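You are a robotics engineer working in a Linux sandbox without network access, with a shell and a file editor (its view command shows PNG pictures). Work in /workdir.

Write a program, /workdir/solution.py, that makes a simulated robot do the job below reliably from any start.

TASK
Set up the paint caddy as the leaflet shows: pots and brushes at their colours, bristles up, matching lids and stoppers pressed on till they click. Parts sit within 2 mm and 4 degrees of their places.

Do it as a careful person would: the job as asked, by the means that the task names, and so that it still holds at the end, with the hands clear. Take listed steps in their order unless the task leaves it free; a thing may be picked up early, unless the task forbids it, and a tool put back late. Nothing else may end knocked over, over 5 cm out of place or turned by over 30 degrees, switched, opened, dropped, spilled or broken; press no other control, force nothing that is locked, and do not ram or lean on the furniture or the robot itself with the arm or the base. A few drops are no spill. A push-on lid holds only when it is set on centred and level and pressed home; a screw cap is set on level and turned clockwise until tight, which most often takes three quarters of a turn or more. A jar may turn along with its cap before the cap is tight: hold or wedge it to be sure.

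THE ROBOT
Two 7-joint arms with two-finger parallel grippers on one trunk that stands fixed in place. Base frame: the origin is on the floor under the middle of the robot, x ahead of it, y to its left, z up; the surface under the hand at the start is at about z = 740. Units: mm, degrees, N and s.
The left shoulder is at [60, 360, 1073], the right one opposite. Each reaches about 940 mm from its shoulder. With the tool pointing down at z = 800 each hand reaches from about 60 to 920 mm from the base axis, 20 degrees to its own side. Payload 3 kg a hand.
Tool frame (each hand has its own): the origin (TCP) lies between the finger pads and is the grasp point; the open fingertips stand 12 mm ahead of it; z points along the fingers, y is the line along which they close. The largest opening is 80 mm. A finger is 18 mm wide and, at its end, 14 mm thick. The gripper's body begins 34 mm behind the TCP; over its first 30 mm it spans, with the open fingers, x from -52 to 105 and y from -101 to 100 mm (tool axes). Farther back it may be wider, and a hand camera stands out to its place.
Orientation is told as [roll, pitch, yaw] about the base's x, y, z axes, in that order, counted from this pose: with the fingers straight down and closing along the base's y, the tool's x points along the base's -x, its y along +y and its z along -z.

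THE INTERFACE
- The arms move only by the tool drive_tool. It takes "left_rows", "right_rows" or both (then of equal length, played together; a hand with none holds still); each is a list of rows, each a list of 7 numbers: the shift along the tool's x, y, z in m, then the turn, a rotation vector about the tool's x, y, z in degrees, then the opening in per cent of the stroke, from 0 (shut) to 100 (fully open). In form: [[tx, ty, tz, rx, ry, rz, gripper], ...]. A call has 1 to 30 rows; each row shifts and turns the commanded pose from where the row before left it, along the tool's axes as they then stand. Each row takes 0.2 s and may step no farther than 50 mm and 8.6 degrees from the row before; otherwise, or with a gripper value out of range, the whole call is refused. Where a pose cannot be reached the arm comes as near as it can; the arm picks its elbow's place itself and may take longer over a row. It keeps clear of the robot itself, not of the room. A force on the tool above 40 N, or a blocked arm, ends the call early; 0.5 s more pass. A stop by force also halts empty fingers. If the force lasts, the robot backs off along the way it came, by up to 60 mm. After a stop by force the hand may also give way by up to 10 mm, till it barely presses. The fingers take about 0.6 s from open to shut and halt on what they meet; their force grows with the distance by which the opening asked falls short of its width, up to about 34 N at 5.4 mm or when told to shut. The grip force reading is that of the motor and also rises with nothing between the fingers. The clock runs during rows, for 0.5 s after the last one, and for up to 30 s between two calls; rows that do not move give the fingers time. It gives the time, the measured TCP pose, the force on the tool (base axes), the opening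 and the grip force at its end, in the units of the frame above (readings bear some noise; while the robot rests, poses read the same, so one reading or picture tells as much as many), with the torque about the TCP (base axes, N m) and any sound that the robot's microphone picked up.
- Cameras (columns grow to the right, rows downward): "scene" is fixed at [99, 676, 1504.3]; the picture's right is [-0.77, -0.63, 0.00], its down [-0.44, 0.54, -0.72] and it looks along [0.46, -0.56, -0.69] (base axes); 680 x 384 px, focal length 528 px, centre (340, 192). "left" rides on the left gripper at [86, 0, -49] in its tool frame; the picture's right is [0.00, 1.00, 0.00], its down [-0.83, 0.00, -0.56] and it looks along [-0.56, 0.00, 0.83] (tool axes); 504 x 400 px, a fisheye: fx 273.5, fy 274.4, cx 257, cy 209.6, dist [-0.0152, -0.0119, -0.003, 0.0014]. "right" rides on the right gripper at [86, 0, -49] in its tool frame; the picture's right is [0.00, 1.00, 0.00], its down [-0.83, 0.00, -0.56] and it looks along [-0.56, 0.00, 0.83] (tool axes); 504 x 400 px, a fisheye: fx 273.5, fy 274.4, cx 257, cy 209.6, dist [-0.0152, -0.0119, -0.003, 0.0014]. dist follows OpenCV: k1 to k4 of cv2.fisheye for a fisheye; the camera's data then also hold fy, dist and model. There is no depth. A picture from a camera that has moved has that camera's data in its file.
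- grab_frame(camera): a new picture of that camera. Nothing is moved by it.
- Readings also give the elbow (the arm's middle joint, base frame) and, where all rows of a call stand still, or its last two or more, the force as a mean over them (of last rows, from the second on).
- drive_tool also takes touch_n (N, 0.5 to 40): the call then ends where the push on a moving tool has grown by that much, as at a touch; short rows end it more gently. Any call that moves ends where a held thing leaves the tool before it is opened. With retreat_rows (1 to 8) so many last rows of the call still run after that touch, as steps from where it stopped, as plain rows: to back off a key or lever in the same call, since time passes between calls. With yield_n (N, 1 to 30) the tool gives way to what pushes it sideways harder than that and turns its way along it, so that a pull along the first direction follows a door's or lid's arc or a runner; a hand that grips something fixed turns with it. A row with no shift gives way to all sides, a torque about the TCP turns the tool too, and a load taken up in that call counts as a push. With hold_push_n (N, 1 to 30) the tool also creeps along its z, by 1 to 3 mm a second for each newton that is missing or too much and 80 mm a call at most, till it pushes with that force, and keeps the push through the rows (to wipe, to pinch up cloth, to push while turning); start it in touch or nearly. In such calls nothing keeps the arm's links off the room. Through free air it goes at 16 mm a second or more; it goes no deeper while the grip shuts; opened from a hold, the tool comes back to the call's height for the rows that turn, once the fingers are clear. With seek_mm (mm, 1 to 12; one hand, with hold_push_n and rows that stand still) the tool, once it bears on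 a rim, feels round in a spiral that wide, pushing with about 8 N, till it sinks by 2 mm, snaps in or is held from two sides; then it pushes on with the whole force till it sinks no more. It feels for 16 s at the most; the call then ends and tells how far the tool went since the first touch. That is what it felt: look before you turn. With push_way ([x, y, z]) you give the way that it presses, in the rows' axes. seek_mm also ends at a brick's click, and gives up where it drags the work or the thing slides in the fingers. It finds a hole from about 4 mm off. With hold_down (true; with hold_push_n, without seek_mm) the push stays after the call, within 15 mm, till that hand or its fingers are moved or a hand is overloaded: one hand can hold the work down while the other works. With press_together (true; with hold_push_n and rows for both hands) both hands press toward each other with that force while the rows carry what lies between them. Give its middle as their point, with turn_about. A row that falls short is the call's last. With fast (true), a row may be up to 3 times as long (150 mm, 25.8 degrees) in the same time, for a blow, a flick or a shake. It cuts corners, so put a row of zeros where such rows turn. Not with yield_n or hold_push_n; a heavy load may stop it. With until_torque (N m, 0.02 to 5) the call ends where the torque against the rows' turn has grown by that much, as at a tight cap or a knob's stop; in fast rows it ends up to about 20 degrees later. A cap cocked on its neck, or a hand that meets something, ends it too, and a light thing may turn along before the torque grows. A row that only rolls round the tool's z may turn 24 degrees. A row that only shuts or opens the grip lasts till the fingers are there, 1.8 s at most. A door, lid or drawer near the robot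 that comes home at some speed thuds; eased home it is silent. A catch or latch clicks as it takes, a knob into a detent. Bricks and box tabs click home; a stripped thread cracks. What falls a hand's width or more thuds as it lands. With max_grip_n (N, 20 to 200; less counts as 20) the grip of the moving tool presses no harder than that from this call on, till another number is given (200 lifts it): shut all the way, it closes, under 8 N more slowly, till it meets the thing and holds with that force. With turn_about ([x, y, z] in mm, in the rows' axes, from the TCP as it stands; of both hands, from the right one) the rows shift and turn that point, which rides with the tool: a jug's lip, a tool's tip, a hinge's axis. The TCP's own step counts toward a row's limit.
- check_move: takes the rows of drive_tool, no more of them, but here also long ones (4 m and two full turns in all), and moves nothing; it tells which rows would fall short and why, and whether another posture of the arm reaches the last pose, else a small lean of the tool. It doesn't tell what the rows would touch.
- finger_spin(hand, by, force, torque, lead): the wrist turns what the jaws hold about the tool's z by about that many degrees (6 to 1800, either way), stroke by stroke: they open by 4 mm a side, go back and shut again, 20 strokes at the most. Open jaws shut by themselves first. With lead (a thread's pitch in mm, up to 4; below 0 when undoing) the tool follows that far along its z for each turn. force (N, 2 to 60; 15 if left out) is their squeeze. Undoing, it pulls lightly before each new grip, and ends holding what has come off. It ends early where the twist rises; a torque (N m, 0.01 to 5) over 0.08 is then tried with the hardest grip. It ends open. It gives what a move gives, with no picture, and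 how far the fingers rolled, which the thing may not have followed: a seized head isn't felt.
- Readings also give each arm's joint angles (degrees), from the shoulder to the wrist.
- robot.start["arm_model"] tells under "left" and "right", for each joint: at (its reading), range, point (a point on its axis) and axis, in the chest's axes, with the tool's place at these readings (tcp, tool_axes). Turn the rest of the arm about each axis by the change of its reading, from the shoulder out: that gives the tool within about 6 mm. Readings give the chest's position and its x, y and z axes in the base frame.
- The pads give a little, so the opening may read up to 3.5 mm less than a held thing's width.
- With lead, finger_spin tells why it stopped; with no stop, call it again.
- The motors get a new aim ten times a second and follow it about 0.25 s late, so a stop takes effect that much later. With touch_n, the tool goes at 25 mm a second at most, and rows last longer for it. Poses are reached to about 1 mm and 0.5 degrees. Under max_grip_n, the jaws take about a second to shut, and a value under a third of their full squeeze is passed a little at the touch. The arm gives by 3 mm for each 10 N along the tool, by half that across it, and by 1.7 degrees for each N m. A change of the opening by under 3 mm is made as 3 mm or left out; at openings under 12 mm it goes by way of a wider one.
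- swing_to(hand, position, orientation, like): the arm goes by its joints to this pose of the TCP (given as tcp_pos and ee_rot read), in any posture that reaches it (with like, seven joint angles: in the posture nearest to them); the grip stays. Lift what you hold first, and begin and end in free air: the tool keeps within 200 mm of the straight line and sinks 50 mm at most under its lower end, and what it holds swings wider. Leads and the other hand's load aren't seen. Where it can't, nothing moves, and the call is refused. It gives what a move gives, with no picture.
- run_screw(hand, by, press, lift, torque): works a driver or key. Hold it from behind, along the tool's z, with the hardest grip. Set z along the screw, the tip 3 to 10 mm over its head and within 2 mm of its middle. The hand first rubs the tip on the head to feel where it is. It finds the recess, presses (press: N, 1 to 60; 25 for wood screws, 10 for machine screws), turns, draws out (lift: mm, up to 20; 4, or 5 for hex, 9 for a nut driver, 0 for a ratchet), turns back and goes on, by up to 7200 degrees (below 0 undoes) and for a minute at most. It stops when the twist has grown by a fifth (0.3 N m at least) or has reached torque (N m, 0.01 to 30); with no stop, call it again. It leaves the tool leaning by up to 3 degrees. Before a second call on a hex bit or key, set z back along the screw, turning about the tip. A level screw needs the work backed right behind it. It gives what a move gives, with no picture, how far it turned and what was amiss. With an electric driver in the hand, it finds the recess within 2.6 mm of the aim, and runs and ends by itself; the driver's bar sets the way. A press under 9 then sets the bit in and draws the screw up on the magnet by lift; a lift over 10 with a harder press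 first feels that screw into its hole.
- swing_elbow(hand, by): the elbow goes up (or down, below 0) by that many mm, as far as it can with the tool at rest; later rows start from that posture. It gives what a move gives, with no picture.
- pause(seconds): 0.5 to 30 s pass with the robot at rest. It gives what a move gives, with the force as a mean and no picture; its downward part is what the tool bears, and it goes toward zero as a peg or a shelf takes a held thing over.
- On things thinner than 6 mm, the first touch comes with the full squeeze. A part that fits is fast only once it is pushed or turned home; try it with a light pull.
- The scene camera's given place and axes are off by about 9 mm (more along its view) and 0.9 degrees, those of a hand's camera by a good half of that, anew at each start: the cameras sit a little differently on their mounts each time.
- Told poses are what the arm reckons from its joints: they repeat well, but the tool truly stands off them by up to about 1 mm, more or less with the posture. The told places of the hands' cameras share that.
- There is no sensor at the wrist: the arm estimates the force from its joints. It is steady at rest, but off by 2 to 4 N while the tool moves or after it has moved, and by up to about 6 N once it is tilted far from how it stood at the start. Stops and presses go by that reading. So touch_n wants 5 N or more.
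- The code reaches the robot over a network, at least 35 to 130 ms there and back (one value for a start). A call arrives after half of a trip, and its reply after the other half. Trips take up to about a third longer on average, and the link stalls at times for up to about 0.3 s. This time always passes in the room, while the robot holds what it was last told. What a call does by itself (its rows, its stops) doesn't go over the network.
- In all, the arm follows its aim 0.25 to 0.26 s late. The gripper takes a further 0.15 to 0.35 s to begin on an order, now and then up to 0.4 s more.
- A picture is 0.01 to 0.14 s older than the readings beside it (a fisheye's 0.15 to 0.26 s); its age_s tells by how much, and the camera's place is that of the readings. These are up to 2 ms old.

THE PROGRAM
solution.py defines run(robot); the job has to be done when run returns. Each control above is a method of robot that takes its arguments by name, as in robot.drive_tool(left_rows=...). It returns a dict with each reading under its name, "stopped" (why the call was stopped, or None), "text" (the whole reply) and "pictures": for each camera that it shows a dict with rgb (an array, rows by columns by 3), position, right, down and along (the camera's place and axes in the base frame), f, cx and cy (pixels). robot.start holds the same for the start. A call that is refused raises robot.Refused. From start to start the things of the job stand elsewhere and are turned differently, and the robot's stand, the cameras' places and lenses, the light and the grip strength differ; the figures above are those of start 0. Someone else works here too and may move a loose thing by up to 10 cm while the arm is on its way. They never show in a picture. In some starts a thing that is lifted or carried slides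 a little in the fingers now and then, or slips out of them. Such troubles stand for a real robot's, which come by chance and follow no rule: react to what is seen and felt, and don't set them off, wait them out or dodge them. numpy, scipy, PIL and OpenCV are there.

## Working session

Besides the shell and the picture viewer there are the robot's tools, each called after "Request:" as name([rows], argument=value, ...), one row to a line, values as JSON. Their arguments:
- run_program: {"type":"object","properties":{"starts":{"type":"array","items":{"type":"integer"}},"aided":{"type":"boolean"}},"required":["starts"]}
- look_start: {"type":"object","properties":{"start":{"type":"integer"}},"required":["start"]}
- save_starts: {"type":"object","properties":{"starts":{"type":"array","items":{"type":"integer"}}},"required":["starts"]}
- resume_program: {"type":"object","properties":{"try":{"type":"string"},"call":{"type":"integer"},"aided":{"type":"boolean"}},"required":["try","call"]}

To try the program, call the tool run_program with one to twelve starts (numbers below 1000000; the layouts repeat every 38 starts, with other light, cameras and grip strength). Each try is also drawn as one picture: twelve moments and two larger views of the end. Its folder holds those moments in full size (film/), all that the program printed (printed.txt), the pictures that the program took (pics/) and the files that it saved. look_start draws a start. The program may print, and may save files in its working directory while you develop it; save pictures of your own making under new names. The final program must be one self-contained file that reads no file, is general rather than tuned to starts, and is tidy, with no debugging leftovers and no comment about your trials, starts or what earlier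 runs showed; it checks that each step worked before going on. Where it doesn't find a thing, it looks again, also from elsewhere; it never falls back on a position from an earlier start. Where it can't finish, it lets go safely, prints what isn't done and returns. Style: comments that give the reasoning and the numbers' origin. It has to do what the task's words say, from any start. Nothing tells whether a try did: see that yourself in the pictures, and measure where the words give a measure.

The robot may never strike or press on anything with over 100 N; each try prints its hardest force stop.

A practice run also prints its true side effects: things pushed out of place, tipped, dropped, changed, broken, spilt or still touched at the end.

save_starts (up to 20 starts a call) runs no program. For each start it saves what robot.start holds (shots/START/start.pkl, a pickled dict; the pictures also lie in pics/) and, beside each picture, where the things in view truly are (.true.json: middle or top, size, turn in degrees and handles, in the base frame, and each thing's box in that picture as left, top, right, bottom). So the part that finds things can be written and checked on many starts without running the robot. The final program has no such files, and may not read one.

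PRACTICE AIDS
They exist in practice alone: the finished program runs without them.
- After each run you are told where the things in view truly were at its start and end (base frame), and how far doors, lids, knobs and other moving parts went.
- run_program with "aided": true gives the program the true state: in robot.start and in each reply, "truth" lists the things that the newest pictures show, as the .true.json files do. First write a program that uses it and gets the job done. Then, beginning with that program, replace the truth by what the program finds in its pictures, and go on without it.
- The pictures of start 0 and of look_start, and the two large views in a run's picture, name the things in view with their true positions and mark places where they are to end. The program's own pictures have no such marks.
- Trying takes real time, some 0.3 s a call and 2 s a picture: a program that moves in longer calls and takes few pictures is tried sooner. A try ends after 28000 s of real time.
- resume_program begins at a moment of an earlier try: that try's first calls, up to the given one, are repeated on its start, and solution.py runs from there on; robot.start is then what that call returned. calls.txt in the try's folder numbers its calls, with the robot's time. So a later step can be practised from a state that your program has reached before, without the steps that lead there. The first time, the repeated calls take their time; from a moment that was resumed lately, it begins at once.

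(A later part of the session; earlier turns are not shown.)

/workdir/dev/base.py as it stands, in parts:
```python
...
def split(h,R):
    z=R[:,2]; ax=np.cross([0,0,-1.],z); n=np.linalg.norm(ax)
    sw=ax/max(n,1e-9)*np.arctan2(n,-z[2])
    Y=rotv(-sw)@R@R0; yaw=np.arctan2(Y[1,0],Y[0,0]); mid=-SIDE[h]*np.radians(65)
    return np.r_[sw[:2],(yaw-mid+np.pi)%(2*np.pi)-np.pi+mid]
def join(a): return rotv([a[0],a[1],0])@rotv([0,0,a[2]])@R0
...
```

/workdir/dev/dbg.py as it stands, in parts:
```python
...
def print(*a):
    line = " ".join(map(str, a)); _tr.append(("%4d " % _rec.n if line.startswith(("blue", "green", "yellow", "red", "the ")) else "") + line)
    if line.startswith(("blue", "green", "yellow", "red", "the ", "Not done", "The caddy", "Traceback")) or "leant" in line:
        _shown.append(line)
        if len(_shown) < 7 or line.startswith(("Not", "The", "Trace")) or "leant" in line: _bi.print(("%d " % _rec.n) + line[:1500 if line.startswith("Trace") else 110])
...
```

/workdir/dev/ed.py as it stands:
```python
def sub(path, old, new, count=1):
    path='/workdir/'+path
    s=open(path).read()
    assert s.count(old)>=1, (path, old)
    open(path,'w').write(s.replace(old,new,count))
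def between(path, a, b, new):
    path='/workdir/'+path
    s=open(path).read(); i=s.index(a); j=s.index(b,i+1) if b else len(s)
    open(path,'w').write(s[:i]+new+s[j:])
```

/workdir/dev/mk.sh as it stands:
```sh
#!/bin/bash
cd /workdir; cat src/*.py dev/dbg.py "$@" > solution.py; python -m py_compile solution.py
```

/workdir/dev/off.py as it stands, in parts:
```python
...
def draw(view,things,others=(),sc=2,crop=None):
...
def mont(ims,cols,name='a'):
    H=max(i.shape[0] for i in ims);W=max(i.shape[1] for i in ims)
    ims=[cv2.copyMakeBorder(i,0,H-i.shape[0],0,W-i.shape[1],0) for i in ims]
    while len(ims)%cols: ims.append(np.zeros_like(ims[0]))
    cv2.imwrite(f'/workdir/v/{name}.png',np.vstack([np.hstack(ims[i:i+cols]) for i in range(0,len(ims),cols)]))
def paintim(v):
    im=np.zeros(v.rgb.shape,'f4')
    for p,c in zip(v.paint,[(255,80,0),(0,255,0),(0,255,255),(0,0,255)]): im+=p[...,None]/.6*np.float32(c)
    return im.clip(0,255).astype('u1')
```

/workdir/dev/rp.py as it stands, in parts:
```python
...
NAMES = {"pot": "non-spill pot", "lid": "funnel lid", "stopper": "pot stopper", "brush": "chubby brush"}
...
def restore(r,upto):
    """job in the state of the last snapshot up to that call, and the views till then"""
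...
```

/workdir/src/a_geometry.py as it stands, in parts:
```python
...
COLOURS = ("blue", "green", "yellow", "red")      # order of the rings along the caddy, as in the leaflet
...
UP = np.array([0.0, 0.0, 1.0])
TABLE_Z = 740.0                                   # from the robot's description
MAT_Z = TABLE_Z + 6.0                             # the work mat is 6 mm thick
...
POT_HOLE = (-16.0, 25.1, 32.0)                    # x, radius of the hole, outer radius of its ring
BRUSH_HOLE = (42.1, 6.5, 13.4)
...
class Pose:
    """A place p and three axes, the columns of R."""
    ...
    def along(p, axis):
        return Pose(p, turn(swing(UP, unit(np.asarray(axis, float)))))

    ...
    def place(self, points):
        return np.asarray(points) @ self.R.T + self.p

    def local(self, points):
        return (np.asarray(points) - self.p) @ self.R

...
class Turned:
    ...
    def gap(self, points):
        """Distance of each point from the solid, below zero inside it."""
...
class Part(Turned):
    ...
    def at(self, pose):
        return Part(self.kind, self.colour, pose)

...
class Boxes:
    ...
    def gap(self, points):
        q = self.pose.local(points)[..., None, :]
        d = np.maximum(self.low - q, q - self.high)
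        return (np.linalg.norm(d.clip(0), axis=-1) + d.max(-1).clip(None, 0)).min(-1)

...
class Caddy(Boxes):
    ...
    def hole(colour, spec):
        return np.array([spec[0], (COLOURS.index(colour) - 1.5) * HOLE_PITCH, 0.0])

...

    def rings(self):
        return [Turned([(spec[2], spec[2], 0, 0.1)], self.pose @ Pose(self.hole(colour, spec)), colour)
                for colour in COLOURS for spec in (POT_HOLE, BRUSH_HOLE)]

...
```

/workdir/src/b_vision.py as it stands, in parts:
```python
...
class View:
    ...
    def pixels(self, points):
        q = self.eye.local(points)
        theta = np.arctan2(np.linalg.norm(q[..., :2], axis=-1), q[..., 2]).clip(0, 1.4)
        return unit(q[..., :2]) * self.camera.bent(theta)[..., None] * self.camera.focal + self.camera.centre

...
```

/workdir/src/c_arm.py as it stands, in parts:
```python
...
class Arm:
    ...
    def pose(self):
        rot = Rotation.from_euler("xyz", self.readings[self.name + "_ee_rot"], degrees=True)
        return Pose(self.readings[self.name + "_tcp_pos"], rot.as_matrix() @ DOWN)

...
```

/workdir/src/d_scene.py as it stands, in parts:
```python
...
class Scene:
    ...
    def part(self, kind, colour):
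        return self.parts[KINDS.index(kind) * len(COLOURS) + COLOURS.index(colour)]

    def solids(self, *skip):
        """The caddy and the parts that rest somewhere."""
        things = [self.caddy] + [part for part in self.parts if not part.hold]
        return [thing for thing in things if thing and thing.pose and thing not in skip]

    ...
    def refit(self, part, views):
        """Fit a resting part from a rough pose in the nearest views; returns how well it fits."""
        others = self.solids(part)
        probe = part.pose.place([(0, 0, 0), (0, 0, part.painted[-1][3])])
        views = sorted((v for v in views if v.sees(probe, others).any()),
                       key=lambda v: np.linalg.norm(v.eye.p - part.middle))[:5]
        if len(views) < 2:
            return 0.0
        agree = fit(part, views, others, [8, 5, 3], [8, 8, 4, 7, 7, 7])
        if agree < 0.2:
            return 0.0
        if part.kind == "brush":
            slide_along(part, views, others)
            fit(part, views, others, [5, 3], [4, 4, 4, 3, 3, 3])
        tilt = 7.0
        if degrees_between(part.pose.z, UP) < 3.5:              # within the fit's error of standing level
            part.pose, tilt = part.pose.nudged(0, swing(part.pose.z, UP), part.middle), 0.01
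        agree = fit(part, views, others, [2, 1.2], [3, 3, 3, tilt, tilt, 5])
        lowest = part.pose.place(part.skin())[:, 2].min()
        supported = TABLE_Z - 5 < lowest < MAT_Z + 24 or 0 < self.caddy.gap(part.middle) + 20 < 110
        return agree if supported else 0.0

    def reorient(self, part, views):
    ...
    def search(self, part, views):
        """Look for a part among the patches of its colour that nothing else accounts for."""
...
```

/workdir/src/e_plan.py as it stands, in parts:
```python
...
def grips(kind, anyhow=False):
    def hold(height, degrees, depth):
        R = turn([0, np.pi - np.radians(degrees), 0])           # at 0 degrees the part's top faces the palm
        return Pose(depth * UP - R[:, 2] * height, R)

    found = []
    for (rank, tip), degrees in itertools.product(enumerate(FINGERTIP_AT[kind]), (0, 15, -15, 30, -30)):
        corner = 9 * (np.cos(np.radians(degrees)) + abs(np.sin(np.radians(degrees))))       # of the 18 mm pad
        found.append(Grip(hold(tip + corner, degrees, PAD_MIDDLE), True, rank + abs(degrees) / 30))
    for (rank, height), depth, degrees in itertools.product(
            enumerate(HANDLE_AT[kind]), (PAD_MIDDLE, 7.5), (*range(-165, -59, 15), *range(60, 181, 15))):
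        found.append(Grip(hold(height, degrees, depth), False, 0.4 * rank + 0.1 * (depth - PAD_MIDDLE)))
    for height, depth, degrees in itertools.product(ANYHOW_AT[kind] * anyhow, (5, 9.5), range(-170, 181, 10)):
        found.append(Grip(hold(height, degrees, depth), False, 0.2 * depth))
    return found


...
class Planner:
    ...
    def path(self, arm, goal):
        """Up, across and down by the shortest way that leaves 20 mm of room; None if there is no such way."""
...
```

```bash
cd /workdir; cat > /tmp/e.py <<'E'
exec(open('/workdir/dev/ed.py').read())
sub('src/a_geometry.py','''    def rings(self):''','''    def buries(self, points):
        """Whether any of these points lies well within the wood, rather than outside it or in a hole."""
        q = self.pose.local(points[self.gap(points) < -3])
        for colour, spec in itertools.product(COLOURS, (POT_HOLE, BRUSH_HOLE)):
            q = q[np.linalg.norm((q - self.hole(colour, spec))[:, :2], axis=1) > spec[1] + 4]
        return len(q) > 0

    def rings(self):''')
sub('src/d_scene.py','''        lowest = part.pose.place(part.skin())[:, 2].min()
        supported = TABLE_Z - 5 < lowest < MAT_Z + 24 or 0 < self.caddy.gap(part.middle) + 20 < 110
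        return agree if supported else 0.0
''','''        # The wood is yellowish in the shade, so the caddy's own edges could pass for a yellow part's.
        skin = part.pose.place(part.skin())
        supported = TABLE_Z - 5 < skin[:, 2].min() < MAT_Z + 24 or self.caddy.gap(part.middle) < 90
        return agree if supported and not self.caddy.buries(skin) else 0.0
''')
E
python /tmp/e.py; cd dev; cat > t22.py <<'E'
from rp import *
import re,collections
for d in sorted(glob.glob('/workdir/runs/'+sys.argv[1]+'*')):
    r=os.path.basename(d); l=[l for l in open(d+'/trace.txt') if 'survey' in l]
    n=int(l[0].split()[0])
    job,V,log=restore(r,n); s=job.scene; views=job.first+list(V.values())
    T=[t for v in V.values() for t in v.truth or []]
    out=[]
    for p in s.parts:
        if p.colour!='yellow': continue
        orig=s.refit; rec=[]
        def spy(tr,vs):
            a=orig(tr,vs); e=min(np.linalg.norm(np.array(t['centre'])-tr.middle) for t in T if t['name']==NAMES[tr.kind]); rec.append((a,e,tr.middle)); return min(a,.75)
        s.refit=spy; old=p.pose; s.search(p,views); p.pose=old; del s.refit
        good=max([a for a,e,m in rec if e<8],default=0); bad=max([(a,m.round().tolist()) for a,e,m in rec if e>=15],default=(0,0))
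        first=next((i for i,(a,e,m) in enumerate(rec) if e<8),None)
        out.append('%s %.2f@%s/%.2f%s'%(p.kind,good,first,bad[0],bad[1] if bad[0]>.45 else ''))
    print(r,' | '.join(out),flush=True)
E
python t22.py 017 > /tmp/o1 2>&1 & python t22.py 018 > /tmp/o2 2>&1; wait; cat /tmp/o1 /tmp/o2
```

```text
017_start10 pot 0.95@0/0.24 | lid 0.85@0/0.35 | stopper 0.84@0/0.00 | brush 0.94@0/0.00
017_start11 pot 0.93@0/0.26 | lid 0.79@0/0.35 | stopper 0.91@0/0.22 | brush 0.92@1/0.44
017_start12 pot 0.95@0/0.00 | lid 0.88@1/0.34 | stopper 0.92@0/0.21 | brush 0.94@2/0.31
017_start13 pot 0.94@0/0.00 | lid 0.79@0/0.37 | stopper 0.91@0/0.00 | brush 0.91@2/0.43
017_start14 pot 0.97@0/0.26 | lid 0.83@0/0.00 | stopper 0.87@0/0.21 | brush 0.94@1/0.22
017_start16 pot 0.98@0/0.25 | lid 0.81@0/0.29 | stopper 0.90@0/0.19 | brush 0.88@1/0.88[696.0, 86.0, 765.0]
017_start17 pot 0.96@0/0.00 | lid 0.83@0/0.30 | stopper 0.86@0/0.17 | brush 0.97@3/0.89[791.0, 96.0, 765.0]
017_start18 pot 0.95@0/0.00 | lid 0.89@0/0.49[699.0, -241.0, 767.0] | stopper 0.81@0/0.36 | brush 0.93@3/0.83[745.0, 29.0, 765.0]
017_start19 pot 0.95@0/0.00 | lid 0.91@0/0.37 | stopper 0.80@0/0.00 | brush 0.92@0/0.54[807.0, 89.0, 761.0]
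017_start5 pot 0.89@0/0.00 | lid 0.88@0/0.38 | stopper 0.82@0/0.00 | brush 0.91@0/0.00
018_start17 pot 0.95@0/0.29 | lid 0.84@0/0.37 | stopper 0.86@0/0.00 | brush 0.95@6/0.85[791.0, 96.0, 765.0]
018_start20 pot 0.93@0/0.00 | lid 0.88@0/0.33 | stopper 0.86@0/0.28 | brush 0.93@0/0.00
018_start21 pot 0.94@0/0.00 | lid 0.86@0/0.27 | stopper 0.83@0/0.00 | brush 0.92@1/0.27
018_start22 pot 0.91@0/0.00 | lid 0.85@0/0.31 | stopper 0.91@0/0.00 | brush 0.88@4/0.87[692.0, 136.0, 764.0]
018_start23 pot 0.96@0/0.22 | lid 0.90@0/0.31 | stopper 0.88@0/0.00 | brush 0.90@4/0.87[697.0, 35.0, 765.0]
018_start24 pot 0.95@0/0.25 | lid 0.82@0/0.36 | stopper 0.85@0/0.00 | brush 0.90@1/0.91[746.0, -64.0, 766.0]
018_start25 pot 0.88@0/0.00 | lid 0.86@0/0.31 | stopper 0.88@0/0.00 | brush 0.93@3/0.45
018_start26 pot 0.92@0/0.00 | lid 0.79@0/0.40 | stopper 0.93@0/0.00 | brush 0.92@10/0.89[697.0, -13.0, 764.0]
018_start28 pot 0.96@0/0.00 | lid 0.87@0/0.33 | stopper 0.85@0/0.00 | brush 0.94@0/0.00
018_start29 pot 0.90@0/0.00 | lid 0.94@0/0.27 | stopper 0.89@0/0.00 | brush 0.00@None/0.91[746.0, -15.0, 764.0]
```

```bash
cd /workdir; for s in 20 21 23 25; do echo "=== $s"; grep -B3 -A3 -E "^ *[0-9]+ (blue|green|yellow|red) [a-z]+: (it is not|the jaws)" runs/018_start$s/trace.txt | grep -v -E "seated|caddy \[|touch|hold [12]" | cut -c1-170 | head -14; done; echo; grep -h -E "seek|again|leant" runs/018*/trace.txt | cut -c1-150 | head -30; grep -h "  press" runs/018*/trace.txt | grep -c False; grep -c "hold 3" runs/018*/trace.txt
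```

```text
=== 20
 307   494s PLAN green stopper [760.  224.2 755.7] left insert phi 0 lean/yaw [ -0.  -0. -12.] cpu 0.4
 314 green stopper: it is not where it was
 315   508s PLAN green stopper [758.3 226.4 755. ] left pass phi 180 lean/yaw [  2.   1. -44.] cpu 1.0
 322 green stopper: it is not where it was
 323   520s PLAN green stopper [759.1 226.2 757.8] left insert phi 0 lean/yaw [-0. -0. -5.] cpu 0.4
 335   538s   grip left 13.6 err [-0.7  0.4  1.2] tilt 0/0 hold [ 0.2  0.  25. ]
=== 21
 348   520s PLAN yellow stopper [769.2  26.  757.8] left insert phi 0 lean/yaw [  0.   0. -38.] cpu 0.4
 362 yellow stopper: the jaws did not meet it
 363   542s PLAN yellow stopper [769.2  25.8 757.8] left insert phi 0 lean/yaw [  0.  -0. -32.] cpu 0.4
 370 yellow stopper: it is not where it was
 371   553s PLAN yellow stopper [702.4  17.5 758. ] left insert phi 0 lean/yaw [  -0.    0. -135.] cpu 0.4
 383   570s   grip left 13.0 err [ 0.  -0.3 -0.3] tilt 0/0 hold [-0.1 -0.  25.5]
=== 23
 163   256s PLAN blue lid [645.  -90.7 753.1] right insert phi 0 lean/yaw [-0. -0. 92.] cpu 0.8
 179 blue lid: the jaws did not meet it
 180   285s PLAN blue lid [644.8 -90.9 753.4] right insert phi 0 lean/yaw [ 0. -0. 22.] cpu 0.8
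 187 blue lid: it is not where it was
 188   294s PLAN blue lid [647.9 -30.5 753.8] right insert phi 0 lean/yaw [ 0. -0. 29.] cpu 0.8
 200   310s   grip right 57.1 err [-1.   0.7 -0.3] tilt 0/0 hold [ 0.1  0.  14.4]
=== 25
 291   452s PLAN green stopper [848.8 119.  755.8] left pass phi -135 lean/yaw [ -6. -16. -22.] cpu 0.5
 301 green stopper: it is not where it was
 302   477s PLAN green stopper [848.  119.2 757.9] left insert phi -15 lean/yaw [ -2. -15.  -6.] cpu 0.4
 314   494s   grip left 13.1 err [-0.1 -0.8  0.1] tilt 0/0 hold [ 5.7 -0.  25.5]

   again 10.994539658274988 False [ 0.4 -0.7 -1.8]
   seek [1.2 1.1 1.3] False [-4.9  3.6  6.5]
   again 3.1538947716446315 True [-0.6 -1.4 -0.7]
   again 0.720397950064188 False [-1.   0.5  3.7]
   again 2.931275205808634 False [ 0.2 -1.5  2.1]
0
runs/018_start17/trace.txt:1
runs/018_start20/trace.txt:0
runs/018_start21/trace.txt:0
runs/018_start22/trace.txt:0
runs/018_start23/trace.txt:0
runs/018_start24/trace.txt:0
runs/018_start25/trace.txt:0
runs/018_start26/trace.txt:0
runs/018_start28/trace.txt:1
runs/018_start29/trace.txt:0
```

```bash
cd /workdir/dev; cat > t20.py <<'E'
from rp import *
ims=[]
for r,n in (('018_start20',314),('018_start20',322),('018_start25',301)):
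    job,V,log=restore(r,n-1); s=job.scene
    job2,V,log=restore(r,n); p=job2.scene.part('stopper','green'); s=job2.scene
    ks=list(V)[-2:]; vs=[V[k] for k in ks]; print(ks,p.middle,p.pose.z)
    t=min((t for v in vs for t in v.truth if t['name']=='pot stopper'),key=lambda t:np.linalg.norm(t['centre']-p.middle)); print(t['centre'],t['tilt'])
    for ax in (UP,-UP):
        q=p.at(Pose.along(np.array(t['centre'])-ax*11.5,ax)); a=s.refit(q,vs); print('  ',ax,a,q.middle,q.pose.z)
        ims+=[draw(v,[q],s.solids(p),5,230) for v in vs]
    ims+=[cv2.getRectSubPix(cv2.resize(paintim(v),None,fx=5,fy=5),(230,230),tuple(map(float,(v.pixels(q.middle)+.5)*5))) for v in vs]
mont(ims,6)
E
python t20.py
```

```text
[311, 314] [759.99 224.24 755.75] [-0.  0.  1.]
[759.0, 226.0, 758.0] 0
   [0. 0. 1.] 0.0 [759. 226. 758.] [0. 0. 1.]
   [-0. -0. -1.] 0.0 [757.14 225.53 757.48] [-0.01 -0.01 -1.  ]
[319, 322] [758.28 226.36 754.99] [-0.03  0.04 -1.  ]
[759.0, 226.0, 758.0] 0
   [0. 0. 1.] 0.0 [759. 226. 758.] [0. 0. 1.]
   [-0. -0. -1.] 0.0 [759. 226. 758.] [ 0.  0. -1.]
[298, 301] [848.84 118.96 755.82] [ 0.82 -0.33 -0.47]
[848.0, 120.0, 758.0] 0
   [0. 0. 1.] 0.0 [848. 120. 758.] [0. 0. 1.]
   [-0. -0. -1.] 0.0 [847.26 118.04 756.96] [ 0.02  0.03 -1.  ]
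```

View /workdir/v/a.png

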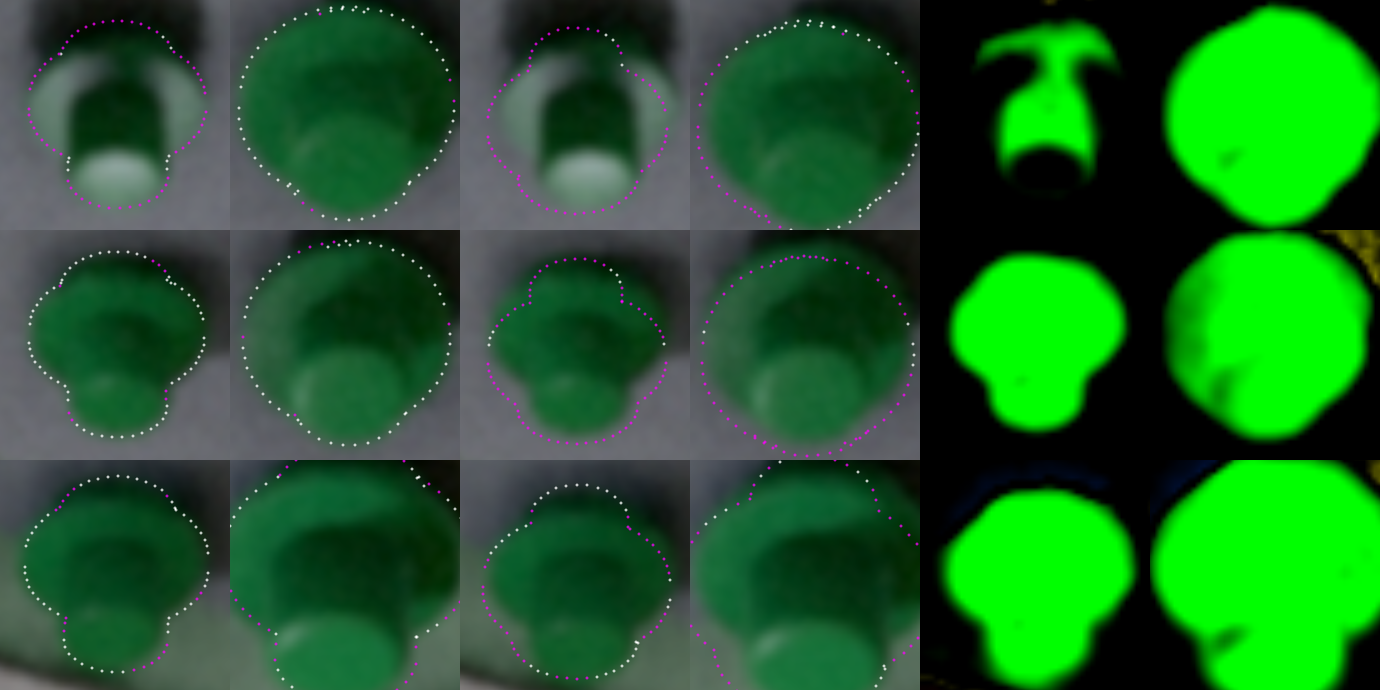

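```bash
cd /workdir; cat > /tmp/e.py <<'E'
exec(open('/workdir/dev/ed.py').read())
sub('src/e_plan.py','False, 0.4 * rank + 0.1','False, 0.4 * rank ** 2 + 0.1')
E
python /tmp/e.py; dev/mk.sh; df -h /workdir | tail -1
```

```text
/dev/vda        252G  5.6G   76G   7% /
```

Request:
run_program(starts=[29,30,31,32,33,34,35,36,37,14], aided=true)

```text
start 29: the program ran to its end; ended at 918 s after 618 calls; force stops 0; side effects: none; picture: runs/019_start29/film.png
truly, at the start (base frame, mm): paint caddy middle [519.0, 48.0, 760.0], turned 39.0 degrees; non-spill pot middle [689.0, 261.0, 775.0], turned 62.0 degrees; chubby brush middle [789.0, 78.0, 764.0], turned -90.0 degrees; non-spill pot middle [538.0, 301.0, 772.0], turned 141.0 degrees; chubby brush middle [789.0, -14.0, 764.0], turned -90.0 degrees; non-spill pot middle [678.0, 395.0, 775.0], turned -83.0 degrees; chubby brush middle [789.0, 32.0, 764.0], turned -90.0 degrees; non-spill pot middle [588.0, 425.0, 774.0], turned 47.0 degrees; chubby brush middle [789.0, 124.0, 764.0], turned -90.0 degrees; funnel lid middle [562.0, -255.0, 753.0], turned 172.0 degrees; pot stopper middle [795.0, -155.0, 758.0], turned 0.0 degrees; funnel lid middle [682.0, -258.0, 753.0], turned 3.0 degrees; pot stopper middle [781.0, -72.0, 758.0], turned -37.0 degrees; funnel lid middle [568.0, -156.0, 753.0], turned -69.0 degrees; pot stopper middle [801.0, 223.0, 758.0], turned -93.0 degrees; funnel lid middle [735.0, -148.0, 753.0], turned -90.0 degrees
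truly, at the end (base frame, mm): paint caddy middle [519.0, 49.0, 760.0], turned 38.0 degrees; non-spill pot middle [439.0, -34.0, 779.0], turned -9.0 degrees; chubby brush middle [402.0, 12.0, 817.0], turned 1.0 degrees; non-spill pot middle [498.0, 13.0, 781.0], turned -35.0 degrees; chubby brush middle [462.0, 59.0, 819.0], turned -1.0 degrees; non-spill pot middle [558.0, 60.0, 783.0], turned -2.0 degrees; chubby brush middle [521.0, 106.0, 820.0], turned -1.0 degrees; non-spill pot middle [618.0, 107.0, 785.0], turned 143.0 degrees; chubby brush middle [580.0, 152.0, 822.0], turned 0.0 degrees; funnel lid middle [438.0, -34.0, 804.0], turned -72.0 degrees; pot stopper middle [438.0, -34.0, 813.0], turned -167.0 degrees; funnel lid middle [498.0, 13.0, 806.0], turned 117.0 degrees; pot stopper middle [497.0, 13.0, 815.0], turned -112.0 degrees; funnel lid middle [557.0, 60.0, 808.0], turned 139.0 degrees; pot stopper middle [557.0, 60.0, 817.0], turned -125.0 degrees; funnel lid middle [618.0, 107.0, 809.0], turned -36.0 degrees
194 green lid: it is not where it was
618 The caddy is set up.

start 30: the program ran to its end; ended at 999 s after 662 calls; force stops 0; side effects: none; picture: runs/019_start30/film.png
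truly, at the start (base frame, mm): paint caddy middle [580.0, 55.0, 761.0], turned -90.0 degrees; non-spill pot middle [655.0, 277.0, 775.0], turned -90.0 degrees; chubby brush middle [739.0, 78.0, 764.0], turned -90.0 degrees; non-spill pot middle [548.0, 301.0, 775.0], turned -141.0 degrees; chubby brush middle [739.0, -14.0, 764.0], turned -90.0 degrees; non-spill pot middle [620.0, 400.0, 775.0], turned -19.0 degrees; chubby brush middle [739.0, 32.0, 764.0], turned -90.0 degrees; non-spill pot middle [534.0, 424.0, 774.0], turned -34.0 degrees; chubby brush middle [739.0, 124.0, 764.0], turned -90.0 degrees; funnel lid middle [520.0, -278.0, 753.0], turned -104.0 degrees; pot stopper middle [745.0, -155.0, 758.0], turned 0.0 degrees; funnel lid middle [668.0, -290.0, 753.0], turned -117.0 degrees; pot stopper middle [767.0, -97.0, 758.0], turned -41.0 degrees; funnel lid middle [580.0, -175.0, 753.0], turned 83.0 degrees; pot stopper middle [694.0, 189.0, 758.0], turned 71.0 degrees; funnel lid middle [655.0, -167.0, 753.0], turned 0.0 degrees
truly, at the end (base frame, mm): paint caddy middle [581.0, 55.0, 761.0], turned -90.0 degrees; non-spill pot middle [565.0, 169.0, 783.0], turned -164.0 degrees; chubby brush middle [623.0, 169.0, 821.0], turned -78.0 degrees; non-spill pot middle [565.0, 94.0, 783.0], turned 141.0 degrees; chubby brush middle [623.0, 93.0, 821.0], turned -78.0 degrees; non-spill pot middle [565.0, 17.0, 783.0], turned -16.0 degrees; chubby brush middle [623.0, 17.0, 821.0], turned -64.0 degrees; non-spill pot middle [564.0, -59.0, 783.0], turned -164.0 degrees; chubby brush middle [622.0, -59.0, 821.0], turned 132.0 degrees; funnel lid middle [565.0, 169.0, 808.0], turned -63.0 degrees; pot stopper middle [565.0, 169.0, 817.0], turned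 -43.0 degrees; funnel lid middle [565.0, 94.0, 808.0], turned 39.0 degrees; pot stopper middle [565.0, 94.0, 817.0], turned -97.0 degrees; funnel lid middle [565.0, 17.0, 808.0], turned 126.0 degrees; pot stopper middle [565.0, 17.0, 817.0], turned 26.0 degrees; funnel lid middle [564.0, -59.0, 808.0], turned -63.0 degrees
144 red pot: the left arm was stopped: stopped in row 4 (left hand): the held thing left the tool; the commanded p
145 red pot: it has slipped out of the fingers
325 blue stopper: it is not where it was
334 blue stopper: it is not where it was
662 The caddy is set up.

start 31: the program ran to its end; ended at 909 s after 617 calls; force stops 0; side effects: none; picture: runs/019_start31/film.png
truly, at the start (base frame, mm): paint caddy middle [567.0, 98.0, 761.0], turned -112.0 degrees; non-spill pot middle [705.0, 327.0, 775.0], turned -90.0 degrees; chubby brush middle [789.0, 128.0, 764.0], turned -90.0 degrees; non-spill pot middle [561.0, 341.0, 775.0], turned -136.0 degrees; chubby brush middle [789.0, 36.0, 764.0], turned -90.0 degrees; non-spill pot middle [705.0, 417.0, 775.0], turned -90.0 degrees; chubby brush middle [789.0, 82.0, 764.0], turned -90.0 degrees; non-spill pot middle [588.0, 447.0, 775.0], turned -19.0 degrees; chubby brush middle [789.0, 174.0, 764.0], turned -90.0 degrees; funnel lid middle [568.0, -261.0, 751.0], turned 2.0 degrees; pot stopper middle [817.0, -97.0, 758.0], turned -77.0 degrees; funnel lid middle [659.0, -263.0, 752.0], turned 161.0 degrees; pot stopper middle [773.0, -19.0, 758.0], turned 147.0 degrees; funnel lid middle [612.0, -132.0, 753.0], turned 168.0 degrees; pot stopper middle [795.0, 250.0, 758.0], turned 0.0 degrees; funnel lid middle [705.0, -117.0, 753.0], turned 0.0 degrees
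truly, at the end (base frame, mm): paint caddy middle [568.0, 98.0, 761.0], turned -112.0 degrees; non-spill pot middle [595.0, 211.0, 783.0], turned -103.0 degrees; chubby brush middle [649.0, 189.0, 821.0], turned 25.0 degrees; non-spill pot middle [567.0, 139.0, 783.0], turned -61.0 degrees; chubby brush middle [621.0, 118.0, 821.0], turned -49.0 degrees; non-spill pot middle [539.0, 69.0, 783.0], turned -147.0 degrees; chubby brush middle [593.0, 48.0, 821.0], turned -50.0 degrees; non-spill pot middle [511.0, -2.0, 783.0], turned -67.0 degrees; chubby brush middle [565.0, -23.0, 821.0], turned -50.0 degrees; funnel lid middle [595.0, 211.0, 808.0], turned -13.0 degrees; pot stopper middle [595.0, 211.0, 817.0], turned 70.0 degrees; funnel lid middle [567.0, 139.0, 808.0], turned 127.0 degrees; pot stopper middle [567.0, 139.0, 817.0], turned -168.0 degrees; funnel lid middle [539.0, 69.0, 808.0], turned -167.0 degrees; pot stopper middle [539.0, 69.0, 817.0], turned -16.0 degrees; funnel lid middle [511.0, -2.0, 808.0], turned 15.0 degrees
96 green pot: the jaws did not meet it
104 green pot: it is not where it was
617 The caddy is set up.

start 32: the program ran to its end; ended at 921 s after 598 calls; force stops 0; side effects: none; picture: runs/019_start32/film.png
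truly, at the start (base frame, mm): paint caddy middle [538.0, 87.0, 760.0], turned -6.0 degrees; non-spill pot middle [683.0, 227.0, 775.0], turned -163.0 degrees; chubby brush middle [791.0, 86.0, 764.0], turned -90.0 degrees; non-spill pot middle [542.0, 300.0, 772.0], turned 159.0 degrees; chubby brush middle [792.0, -6.0, 764.0], turned -90.0 degrees; non-spill pot middle [749.0, 390.0, 775.0], turned 165.0 degrees; chubby brush middle [792.0, 40.0, 764.0], turned -90.0 degrees; non-spill pot middle [579.0, 405.0, 775.0], turned 57.0 degrees; chubby brush middle [791.0, 132.0, 764.0], turned -90.0 degrees; funnel lid middle [590.0, -276.0, 753.0], turned -23.0 degrees; pot stopper middle [798.0, -147.0, 758.0], turned 0.0 degrees; funnel lid middle [772.0, -278.0, 753.0], turned 29.0 degrees; pot stopper middle [822.0, -80.0, 758.0], turned 92.0 degrees; funnel lid middle [618.0, -160.0, 753.0], turned 0.0 degrees; pot stopper middle [819.0, 195.0, 758.0], turned 118.0 degrees; funnel lid middle [708.0, -159.0, 753.0], turned 0.0 degrees
truly, at the end (base frame, mm): paint caddy middle [540.0, 87.0, 760.0], turned -5.0 degrees; non-spill pot middle [424.0, 82.0, 778.0], turned 152.0 degrees; chubby brush middle [428.0, 139.0, 817.0], turned -90.0 degrees; non-spill pot middle [499.0, 75.0, 781.0], turned 164.0 degrees; chubby brush middle [504.0, 132.0, 820.0], turned -88.0 degrees; non-spill pot middle [575.0, 67.0, 783.0], turned -147.0 degrees; chubby brush middle [577.0, 125.0, 822.0], turned 106.0 degrees; non-spill pot middle [651.0, 60.0, 786.0], turned -32.0 degrees; chubby brush middle [655.0, 118.0, 825.0], turned 0.0 degrees; funnel lid middle [423.0, 82.0, 803.0], turned 76.0 degrees; pot stopper middle [423.0, 82.0, 812.0], turned 2.0 degrees; funnel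 lid middle [498.0, 75.0, 806.0], turned -62.0 degrees; pot stopper middle [498.0, 75.0, 815.0], turned -135.0 degrees; funnel lid middle [574.0, 67.0, 808.0], turned -87.0 degrees; pot stopper middle [574.0, 67.0, 817.0], turned 88.0 degrees; funnel lid middle [650.0, 60.0, 811.0], turned -8.0 degrees
598 The caddy is set up.

start 33: the program ran to its end; ended at 901 s after 592 calls; force stops 0; side effects: none; picture: runs/019_start33/film.png
truly, at the start (base frame, mm): paint caddy middle [580.0, 105.0, 761.0], turned -90.0 degrees; non-spill pot middle [655.0, 327.0, 775.0], turned -90.0 degrees; chubby brush middle [739.0, 128.0, 764.0], turned -90.0 degrees; non-spill pot middle [494.0, 337.0, 773.0], turned 77.0 degrees; chubby brush middle [739.0, 36.0, 764.0], turned -90.0 degrees; non-spill pot middle [655.0, 417.0, 775.0], turned -90.0 degrees; chubby brush middle [739.0, 82.0, 764.0], turned -90.0 degrees; non-spill pot middle [565.0, 417.0, 775.0], turned -90.0 degrees; chubby brush middle [739.0, 174.0, 764.0], turned -90.0 degrees; funnel lid middle [543.0, -263.0, 752.0], turned 74.0 degrees; pot stopper middle [690.0, -38.0, 758.0], turned -133.0 degrees; funnel lid middle [672.0, -212.0, 753.0], turned -56.0 degrees; pot stopper middle [768.0, -23.0, 758.0], turned -42.0 degrees; funnel lid middle [406.0, -69.0, 747.0], turned 145.0 degrees; pot stopper middle [697.0, 233.0, 758.0], turned 160.0 degrees; funnel lid middle [655.0, -117.0, 753.0], turned 0.0 degrees
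truly, at the end (base frame, mm): paint caddy middle [581.0, 105.0, 761.0], turned -90.0 degrees; non-spill pot middle [565.0, 219.0, 783.0], turned 174.0 degrees; chubby brush middle [623.0, 219.0, 821.0], turned 14.0 degrees; non-spill pot middle [565.0, 143.0, 783.0], turned 30.0 degrees; chubby brush middle [623.0, 143.0, 821.0], turned -176.0 degrees; non-spill pot middle [565.0, 67.0, 783.0], turned 166.0 degrees; chubby brush middle [623.0, 67.0, 821.0], turned 137.0 degrees; non-spill pot middle [565.0, -9.0, 783.0], turned -74.0 degrees; chubby brush middle [623.0, -9.0, 821.0], turned -10.0 degrees; funnel lid middle [565.0, 219.0, 808.0], turned -106.0 degrees; pot stopper middle [565.0, 219.0, 817.0], turned -123.0 degrees; funnel lid middle [565.0, 143.0, 808.0], turned 8.0 degrees; pot stopper middle [565.0, 143.0, 817.0], turned -40.0 degrees; funnel lid middle [565.0, 67.0, 808.0], turned -175.0 degrees; pot stopper middle [565.0, 67.0, 817.0], turned 13.0 degrees; funnel lid middle [565.0, -9.0, 808.0], turned 161.0 degrees
592 The caddy is set up.

start 34: the program ran to its end; ended at 890 s after 585 calls; force stops 0; side effects: none; picture: runs/019_start34/film.png
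truly, at the start (base frame, mm): paint caddy middle [492.0, 111.0, 760.0], turned 12.0 degrees; non-spill pot middle [687.0, 295.0, 775.0], turned -88.0 degrees; chubby brush middle [739.0, 128.0, 764.0], turned -90.0 degrees; non-spill pot middle [597.0, 339.0, 775.0], turned -166.0 degrees; chubby brush middle [739.0, 36.0, 764.0], turned -90.0 degrees; non-spill pot middle [640.0, 439.0, 775.0], turned -114.0 degrees; chubby brush middle [739.0, 82.0, 764.0], turned -90.0 degrees; non-spill pot middle [565.0, 417.0, 775.0], turned -90.0 degrees; chubby brush middle [739.0, 174.0, 764.0], turned -90.0 degrees; funnel lid middle [547.0, -239.0, 753.0], turned 87.0 degrees; pot stopper middle [787.0, -84.0, 758.0], turned -23.0 degrees; funnel lid middle [647.0, -251.0, 753.0], turned -91.0 degrees; pot stopper middle [745.0, -40.0, 758.0], turned 0.0 degrees; funnel lid middle [565.0, -117.0, 753.0], turned 0.0 degrees; pot stopper middle [715.0, 225.0, 758.0], turned 159.0 degrees; funnel lid middle [655.0, -117.0, 753.0], turned 0.0 degrees
truly, at the end (base frame, mm): paint caddy middle [492.0, 111.0, 760.0], turned 12.0 degrees; non-spill pot middle [383.0, 72.0, 779.0], turned -10.0 degrees; chubby brush middle [368.0, 128.0, 817.0], turned 90.0 degrees; non-spill pot middle [457.0, 87.0, 781.0], turned -148.0 degrees; chubby brush middle [441.0, 144.0, 819.0], turned 0.0 degrees; non-spill pot middle [531.0, 104.0, 784.0], turned -67.0 degrees; chubby brush middle [516.0, 160.0, 822.0], turned -89.0 degrees; non-spill pot middle [606.0, 120.0, 786.0], turned 111.0 degrees; chubby brush middle [592.0, 177.0, 824.0], turned -1.0 degrees; funnel lid middle [382.0, 72.0, 804.0], turned 135.0 degrees; pot stopper middle [382.0, 72.0, 813.0], turned -39.0 degrees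; funnel lid middle [456.0, 87.0, 806.0], turned -1.0 degrees; pot stopper middle [456.0, 87.0, 815.0], turned -25.0 degrees; funnel lid middle [530.0, 104.0, 808.0], turned 50.0 degrees; pot stopper middle [530.0, 104.0, 817.0], turned 71.0 degrees; funnel lid middle [605.0, 120.0, 811.0], turned 9.0 degrees
585 The caddy is set up.

start 35: the program ran to its end; ended at 968 s after 613 calls; force stops 0; side effects: none; picture: runs/019_start35/film.png
truly, at the start (base frame, mm): paint caddy middle [479.0, 137.0, 760.0], turned 136.0 degrees; non-spill pot middle [655.0, 377.0, 775.0], turned -90.0 degrees; chubby brush middle [739.0, 178.0, 764.0], turned -90.0 degrees; non-spill pot middle [531.0, 358.0, 775.0], turned -25.0 degrees; chubby brush middle [739.0, 86.0, 764.0], turned -90.0 degrees; non-spill pot middle [695.0, 480.0, 775.0], turned -37.0 degrees; chubby brush middle [739.0, 132.0, 764.0], turned -90.0 degrees; non-spill pot middle [490.0, 459.0, 772.0], turned 98.0 degrees; chubby brush middle [739.0, 224.0, 764.0], turned -90.0 degrees; funnel lid middle [528.0, -206.0, 752.0], turned -107.0 degrees; pot stopper middle [802.0, -55.0, 758.0], turned 81.0 degrees; funnel lid middle [658.0, -210.0, 753.0], turned -68.0 degrees; pot stopper middle [768.0, 23.0, 758.0], turned -150.0 degrees; funnel lid middle [520.0, -80.0, 753.0], turned -36.0 degrees; pot stopper middle [745.0, 300.0, 758.0], turned 0.0 degrees; funnel lid middle [655.0, -67.0, 753.0], turned 0.0 degrees
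truly, at the end (base frame, mm): paint caddy middle [471.0, 134.0, 760.0], turned 131.0 degrees; non-spill pot middle [556.0, 59.0, 785.0], turned -110.0 degrees; chubby brush middle [512.0, 21.0, 822.0], turned -1.0 degrees; non-spill pot middle [507.0, 116.0, 783.0], turned -48.0 degrees; chubby brush middle [462.0, 78.0, 820.0], turned 179.0 degrees; non-spill pot middle [457.0, 173.0, 781.0], turned 43.0 degrees; chubby brush middle [412.0, 135.0, 818.0], turned 179.0 degrees; non-spill pot middle [407.0, 231.0, 780.0], turned 75.0 degrees; chubby brush middle [363.0, 192.0, 817.0], turned 179.0 degrees; funnel lid middle [556.0, 59.0, 809.0], turned 169.0 degrees; pot stopper middle [555.0, 59.0, 818.0], turned -122.0 degrees; funnel lid middle [506.0, 116.0, 808.0], turned -144.0 degrees; pot stopper middle [506.0, 116.0, 817.0], turned -126.0 degrees; funnel lid middle [456.0, 173.0, 806.0], turned 107.0 degrees; pot stopper middle [456.0, 173.0, 815.0], turned -83.0 degrees; funnel lid middle [406.0, 231.0, 804.0], turned -173.0 degrees
310 green stopper: the jaws did not meet it
318 green stopper: it is not where it was
613 The caddy is set up.

start 36: the program ran to its end; ended at 991 s after 636 calls; force stops 0; side effects: none; picture: runs/019_start36/film.png
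truly, at the start (base frame, mm): paint caddy middle [630.0, 205.0, 761.0], turned -90.0 degrees; non-spill pot middle [705.0, 427.0, 775.0], turned -90.0 degrees; chubby brush middle [789.0, 228.0, 764.0], turned -90.0 degrees; non-spill pot middle [562.0, 430.0, 775.0], turned 25.0 degrees; chubby brush middle [789.0, 136.0, 764.0], turned -90.0 degrees; non-spill pot middle [731.0, 506.0, 775.0], turned 57.0 degrees; chubby brush middle [789.0, 182.0, 764.0], turned -90.0 degrees; non-spill pot middle [594.0, 547.0, 775.0], turned -30.0 degrees; chubby brush middle [789.0, 274.0, 764.0], turned -90.0 degrees; funnel lid middle [611.0, -136.0, 753.0], turned -151.0 degrees; pot stopper middle [795.0, -5.0, 758.0], turned 0.0 degrees; funnel lid middle [741.0, -114.0, 753.0], turned 57.0 degrees; pot stopper middle [807.0, 53.0, 758.0], turned 104.0 degrees; funnel lid middle [508.0, 26.0, 747.0], turned -107.0 degrees; pot stopper middle [829.0, 363.0, 758.0], turned -129.0 degrees; funnel lid middle [705.0, -17.0, 753.0], turned 0.0 degrees
truly, at the end (base frame, mm): paint caddy middle [631.0, 205.0, 761.0], turned -90.0 degrees; non-spill pot middle [615.0, 320.0, 783.0], turned 131.0 degrees; chubby brush middle [673.0, 319.0, 821.0], turned -9.0 degrees; non-spill pot middle [615.0, 244.0, 783.0], turned -14.0 degrees; chubby brush middle [673.0, 243.0, 821.0], turned 145.0 degrees; non-spill pot middle [615.0, 167.0, 783.0], turned -112.0 degrees; chubby brush middle [673.0, 167.0, 821.0], turned -123.0 degrees; non-spill pot middle [614.0, 91.0, 783.0], turned -52.0 degrees; chubby brush middle [672.0, 91.0, 821.0], turned 169.0 degrees; funnel lid middle [615.0, 320.0, 808.0], turned -3.0 degrees; pot stopper middle [615.0, 320.0, 817.0], turned -175.0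 degrees; funnel lid middle [615.0, 244.0, 808.0], turned -31.0 degrees; pot stopper middle [615.0, 244.0, 817.0], turned -99.0 degrees; funnel lid middle [615.0, 167.0, 808.0], turned 125.0 degrees; pot stopper middle [615.0, 167.0, 817.0], turned 69.0 degrees; funnel lid middle [614.0, 91.0, 808.0], turned 152.0 degrees
123 yellow pot: the left arm was stopped: stopped in row 5 (left hand): the held thing left the tool; the commande
124 yellow pot: it has slipped out of the fingers
636 The caddy is set up.

start 37: the program ran to its end; ended at 980 s after 600 calls; force stops 0; side effects: none; picture: runs/019_start37/film.png
truly, at the start (base frame, mm): paint caddy middle [580.0, 55.0, 761.0], turned -90.0 degrees; non-spill pot middle [655.0, 277.0, 775.0], turned -90.0 degrees; chubby brush middle [739.0, 78.0, 764.0], turned -90.0 degrees; non-spill pot middle [489.0, 287.0, 772.0], turned -174.0 degrees; chubby brush middle [739.0, -14.0, 764.0], turned -90.0 degrees; non-spill pot middle [717.0, 385.0, 775.0], turned 50.0 degrees; chubby brush middle [739.0, 32.0, 764.0], turned -90.0 degrees; non-spill pot middle [571.0, 407.0, 775.0], turned -10.0 degrees; chubby brush middle [739.0, 124.0, 764.0], turned -90.0 degrees; funnel lid middle [596.0, -300.0, 753.0], turned -3.0 degrees; pot stopper middle [766.0, -149.0, 758.0], turned -105.0 degrees; funnel lid middle [693.0, -297.0, 753.0], turned 172.0 degrees; pot stopper middle [745.0, -90.0, 758.0], turned 0.0 degrees; funnel lid middle [498.0, -192.0, 752.0], turned 99.0 degrees; pot stopper middle [745.0, 200.0, 758.0], turned 0.0 degrees; funnel lid middle [675.0, -169.0, 753.0], turned -121.0 degrees
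truly, at the end (base frame, mm): paint caddy middle [579.0, 54.0, 761.0], turned -90.0 degrees; non-spill pot middle [564.0, 168.0, 783.0], turned 57.0 degrees; chubby brush middle [621.0, 167.0, 821.0], turned -119.0 degrees; non-spill pot middle [563.0, 92.0, 783.0], turned -38.0 degrees; chubby brush middle [621.0, 92.0, 821.0], turned 147.0 degrees; non-spill pot middle [562.0, 16.0, 783.0], turned -77.0 degrees; chubby brush middle [621.0, 16.0, 821.0], turned 30.0 degrees; non-spill pot middle [562.0, -60.0, 783.0], turned -7.0 degrees; chubby brush middle [620.0, -60.0, 821.0], turned -117.0 degrees; funnel lid middle [564.0, 168.0, 808.0], turned -94.0 degrees; pot stopper middle [564.0, 168.0, 817.0], turned 68.0 degrees; funnel lid middle [563.0, 92.0, 808.0], turned -44.0 degrees; pot stopper middle [563.0, 92.0, 817.0], turned -37.0 degrees; funnel lid middle [562.0, 16.0, 808.0], turned 155.0 degrees; pot stopper middle [562.0, 16.0, 817.0], turned -3.0 degrees; funnel lid middle [562.0, -60.0, 808.0], turned -135.0 degrees
600 The caddy is set up.

start 14: the program ran to its end; ended at 967 s after 603 calls; force stops 0; side effects: none; picture: runs/019_start14/film.png
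truly, at the start (base frame, mm): paint caddy middle [633.0, 106.0, 761.0], turned -89.0 degrees; non-spill pot middle [704.0, 329.0, 775.0], turned -89.0 degrees; chubby brush middle [792.0, 132.0, 764.0], turned -89.0 degrees; non-spill pot middle [617.0, 342.0, 775.0], turned -103.0 degrees; chubby brush middle [794.0, 40.0, 764.0], turned -89.0 degrees; non-spill pot middle [702.0, 419.0, 775.0], turned -89.0 degrees; chubby brush middle [793.0, 86.0, 764.0], turned -89.0 degrees; non-spill pot middle [592.0, 450.0, 775.0], turned -46.0 degrees; chubby brush middle [791.0, 178.0, 764.0], turned -89.0 degrees; funnel lid middle [575.0, -197.0, 753.0], turned 170.0 degrees; pot stopper middle [856.0, -65.0, 758.0], turned 120.0 degrees; funnel lid middle [680.0, -246.0, 753.0], turned 9.0 degrees; pot stopper middle [729.0, -19.0, 758.0], turned 74.0 degrees; funnel lid middle [562.0, -100.0, 753.0], turned -106.0 degrees; pot stopper middle [750.0, 267.0, 758.0], turned 117.0 degrees; funnel lid middle [712.0, -115.0, 753.0], turned 1.0 degrees
truly, at the end (base frame, mm): paint caddy middle [634.0, 106.0, 761.0], turned -89.0 degrees; non-spill pot middle [616.0, 219.0, 783.0], turned 167.0 degrees; chubby brush middle [673.0, 221.0, 821.0], turned -133.0 degrees; non-spill pot middle [617.0, 144.0, 783.0], turned 17.0 degrees; chubby brush middle [675.0, 144.0, 821.0], turned 152.0 degrees; non-spill pot middle [619.0, 68.0, 783.0], turned -111.0 degrees; chubby brush middle [677.0, 68.0, 821.0], turned 153.0 degrees; non-spill pot middle [620.0, -8.0, 783.0], turned 68.0 degrees; chubby brush middle [678.0, -8.0, 821.0], turned -29.0 degrees; funnel lid middle [616.0, 219.0, 808.0], turned -142.0 degrees; pot stopper middle [616.0, 219.0, 817.0], turned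 130.0 degrees; funnel lid middle [617.0, 144.0, 808.0], turned 82.0 degrees; pot stopper middle [617.0, 144.0, 817.0], turned -139.0 degrees; funnel lid middle [619.0, 68.0, 808.0], turned -166.0 degrees; pot stopper middle [619.0, 68.0, 817.0], turned -37.0 degrees; funnel lid middle [620.0, -8.0, 808.0], turned -28.0 degrees
603 The caddy is set up.
```

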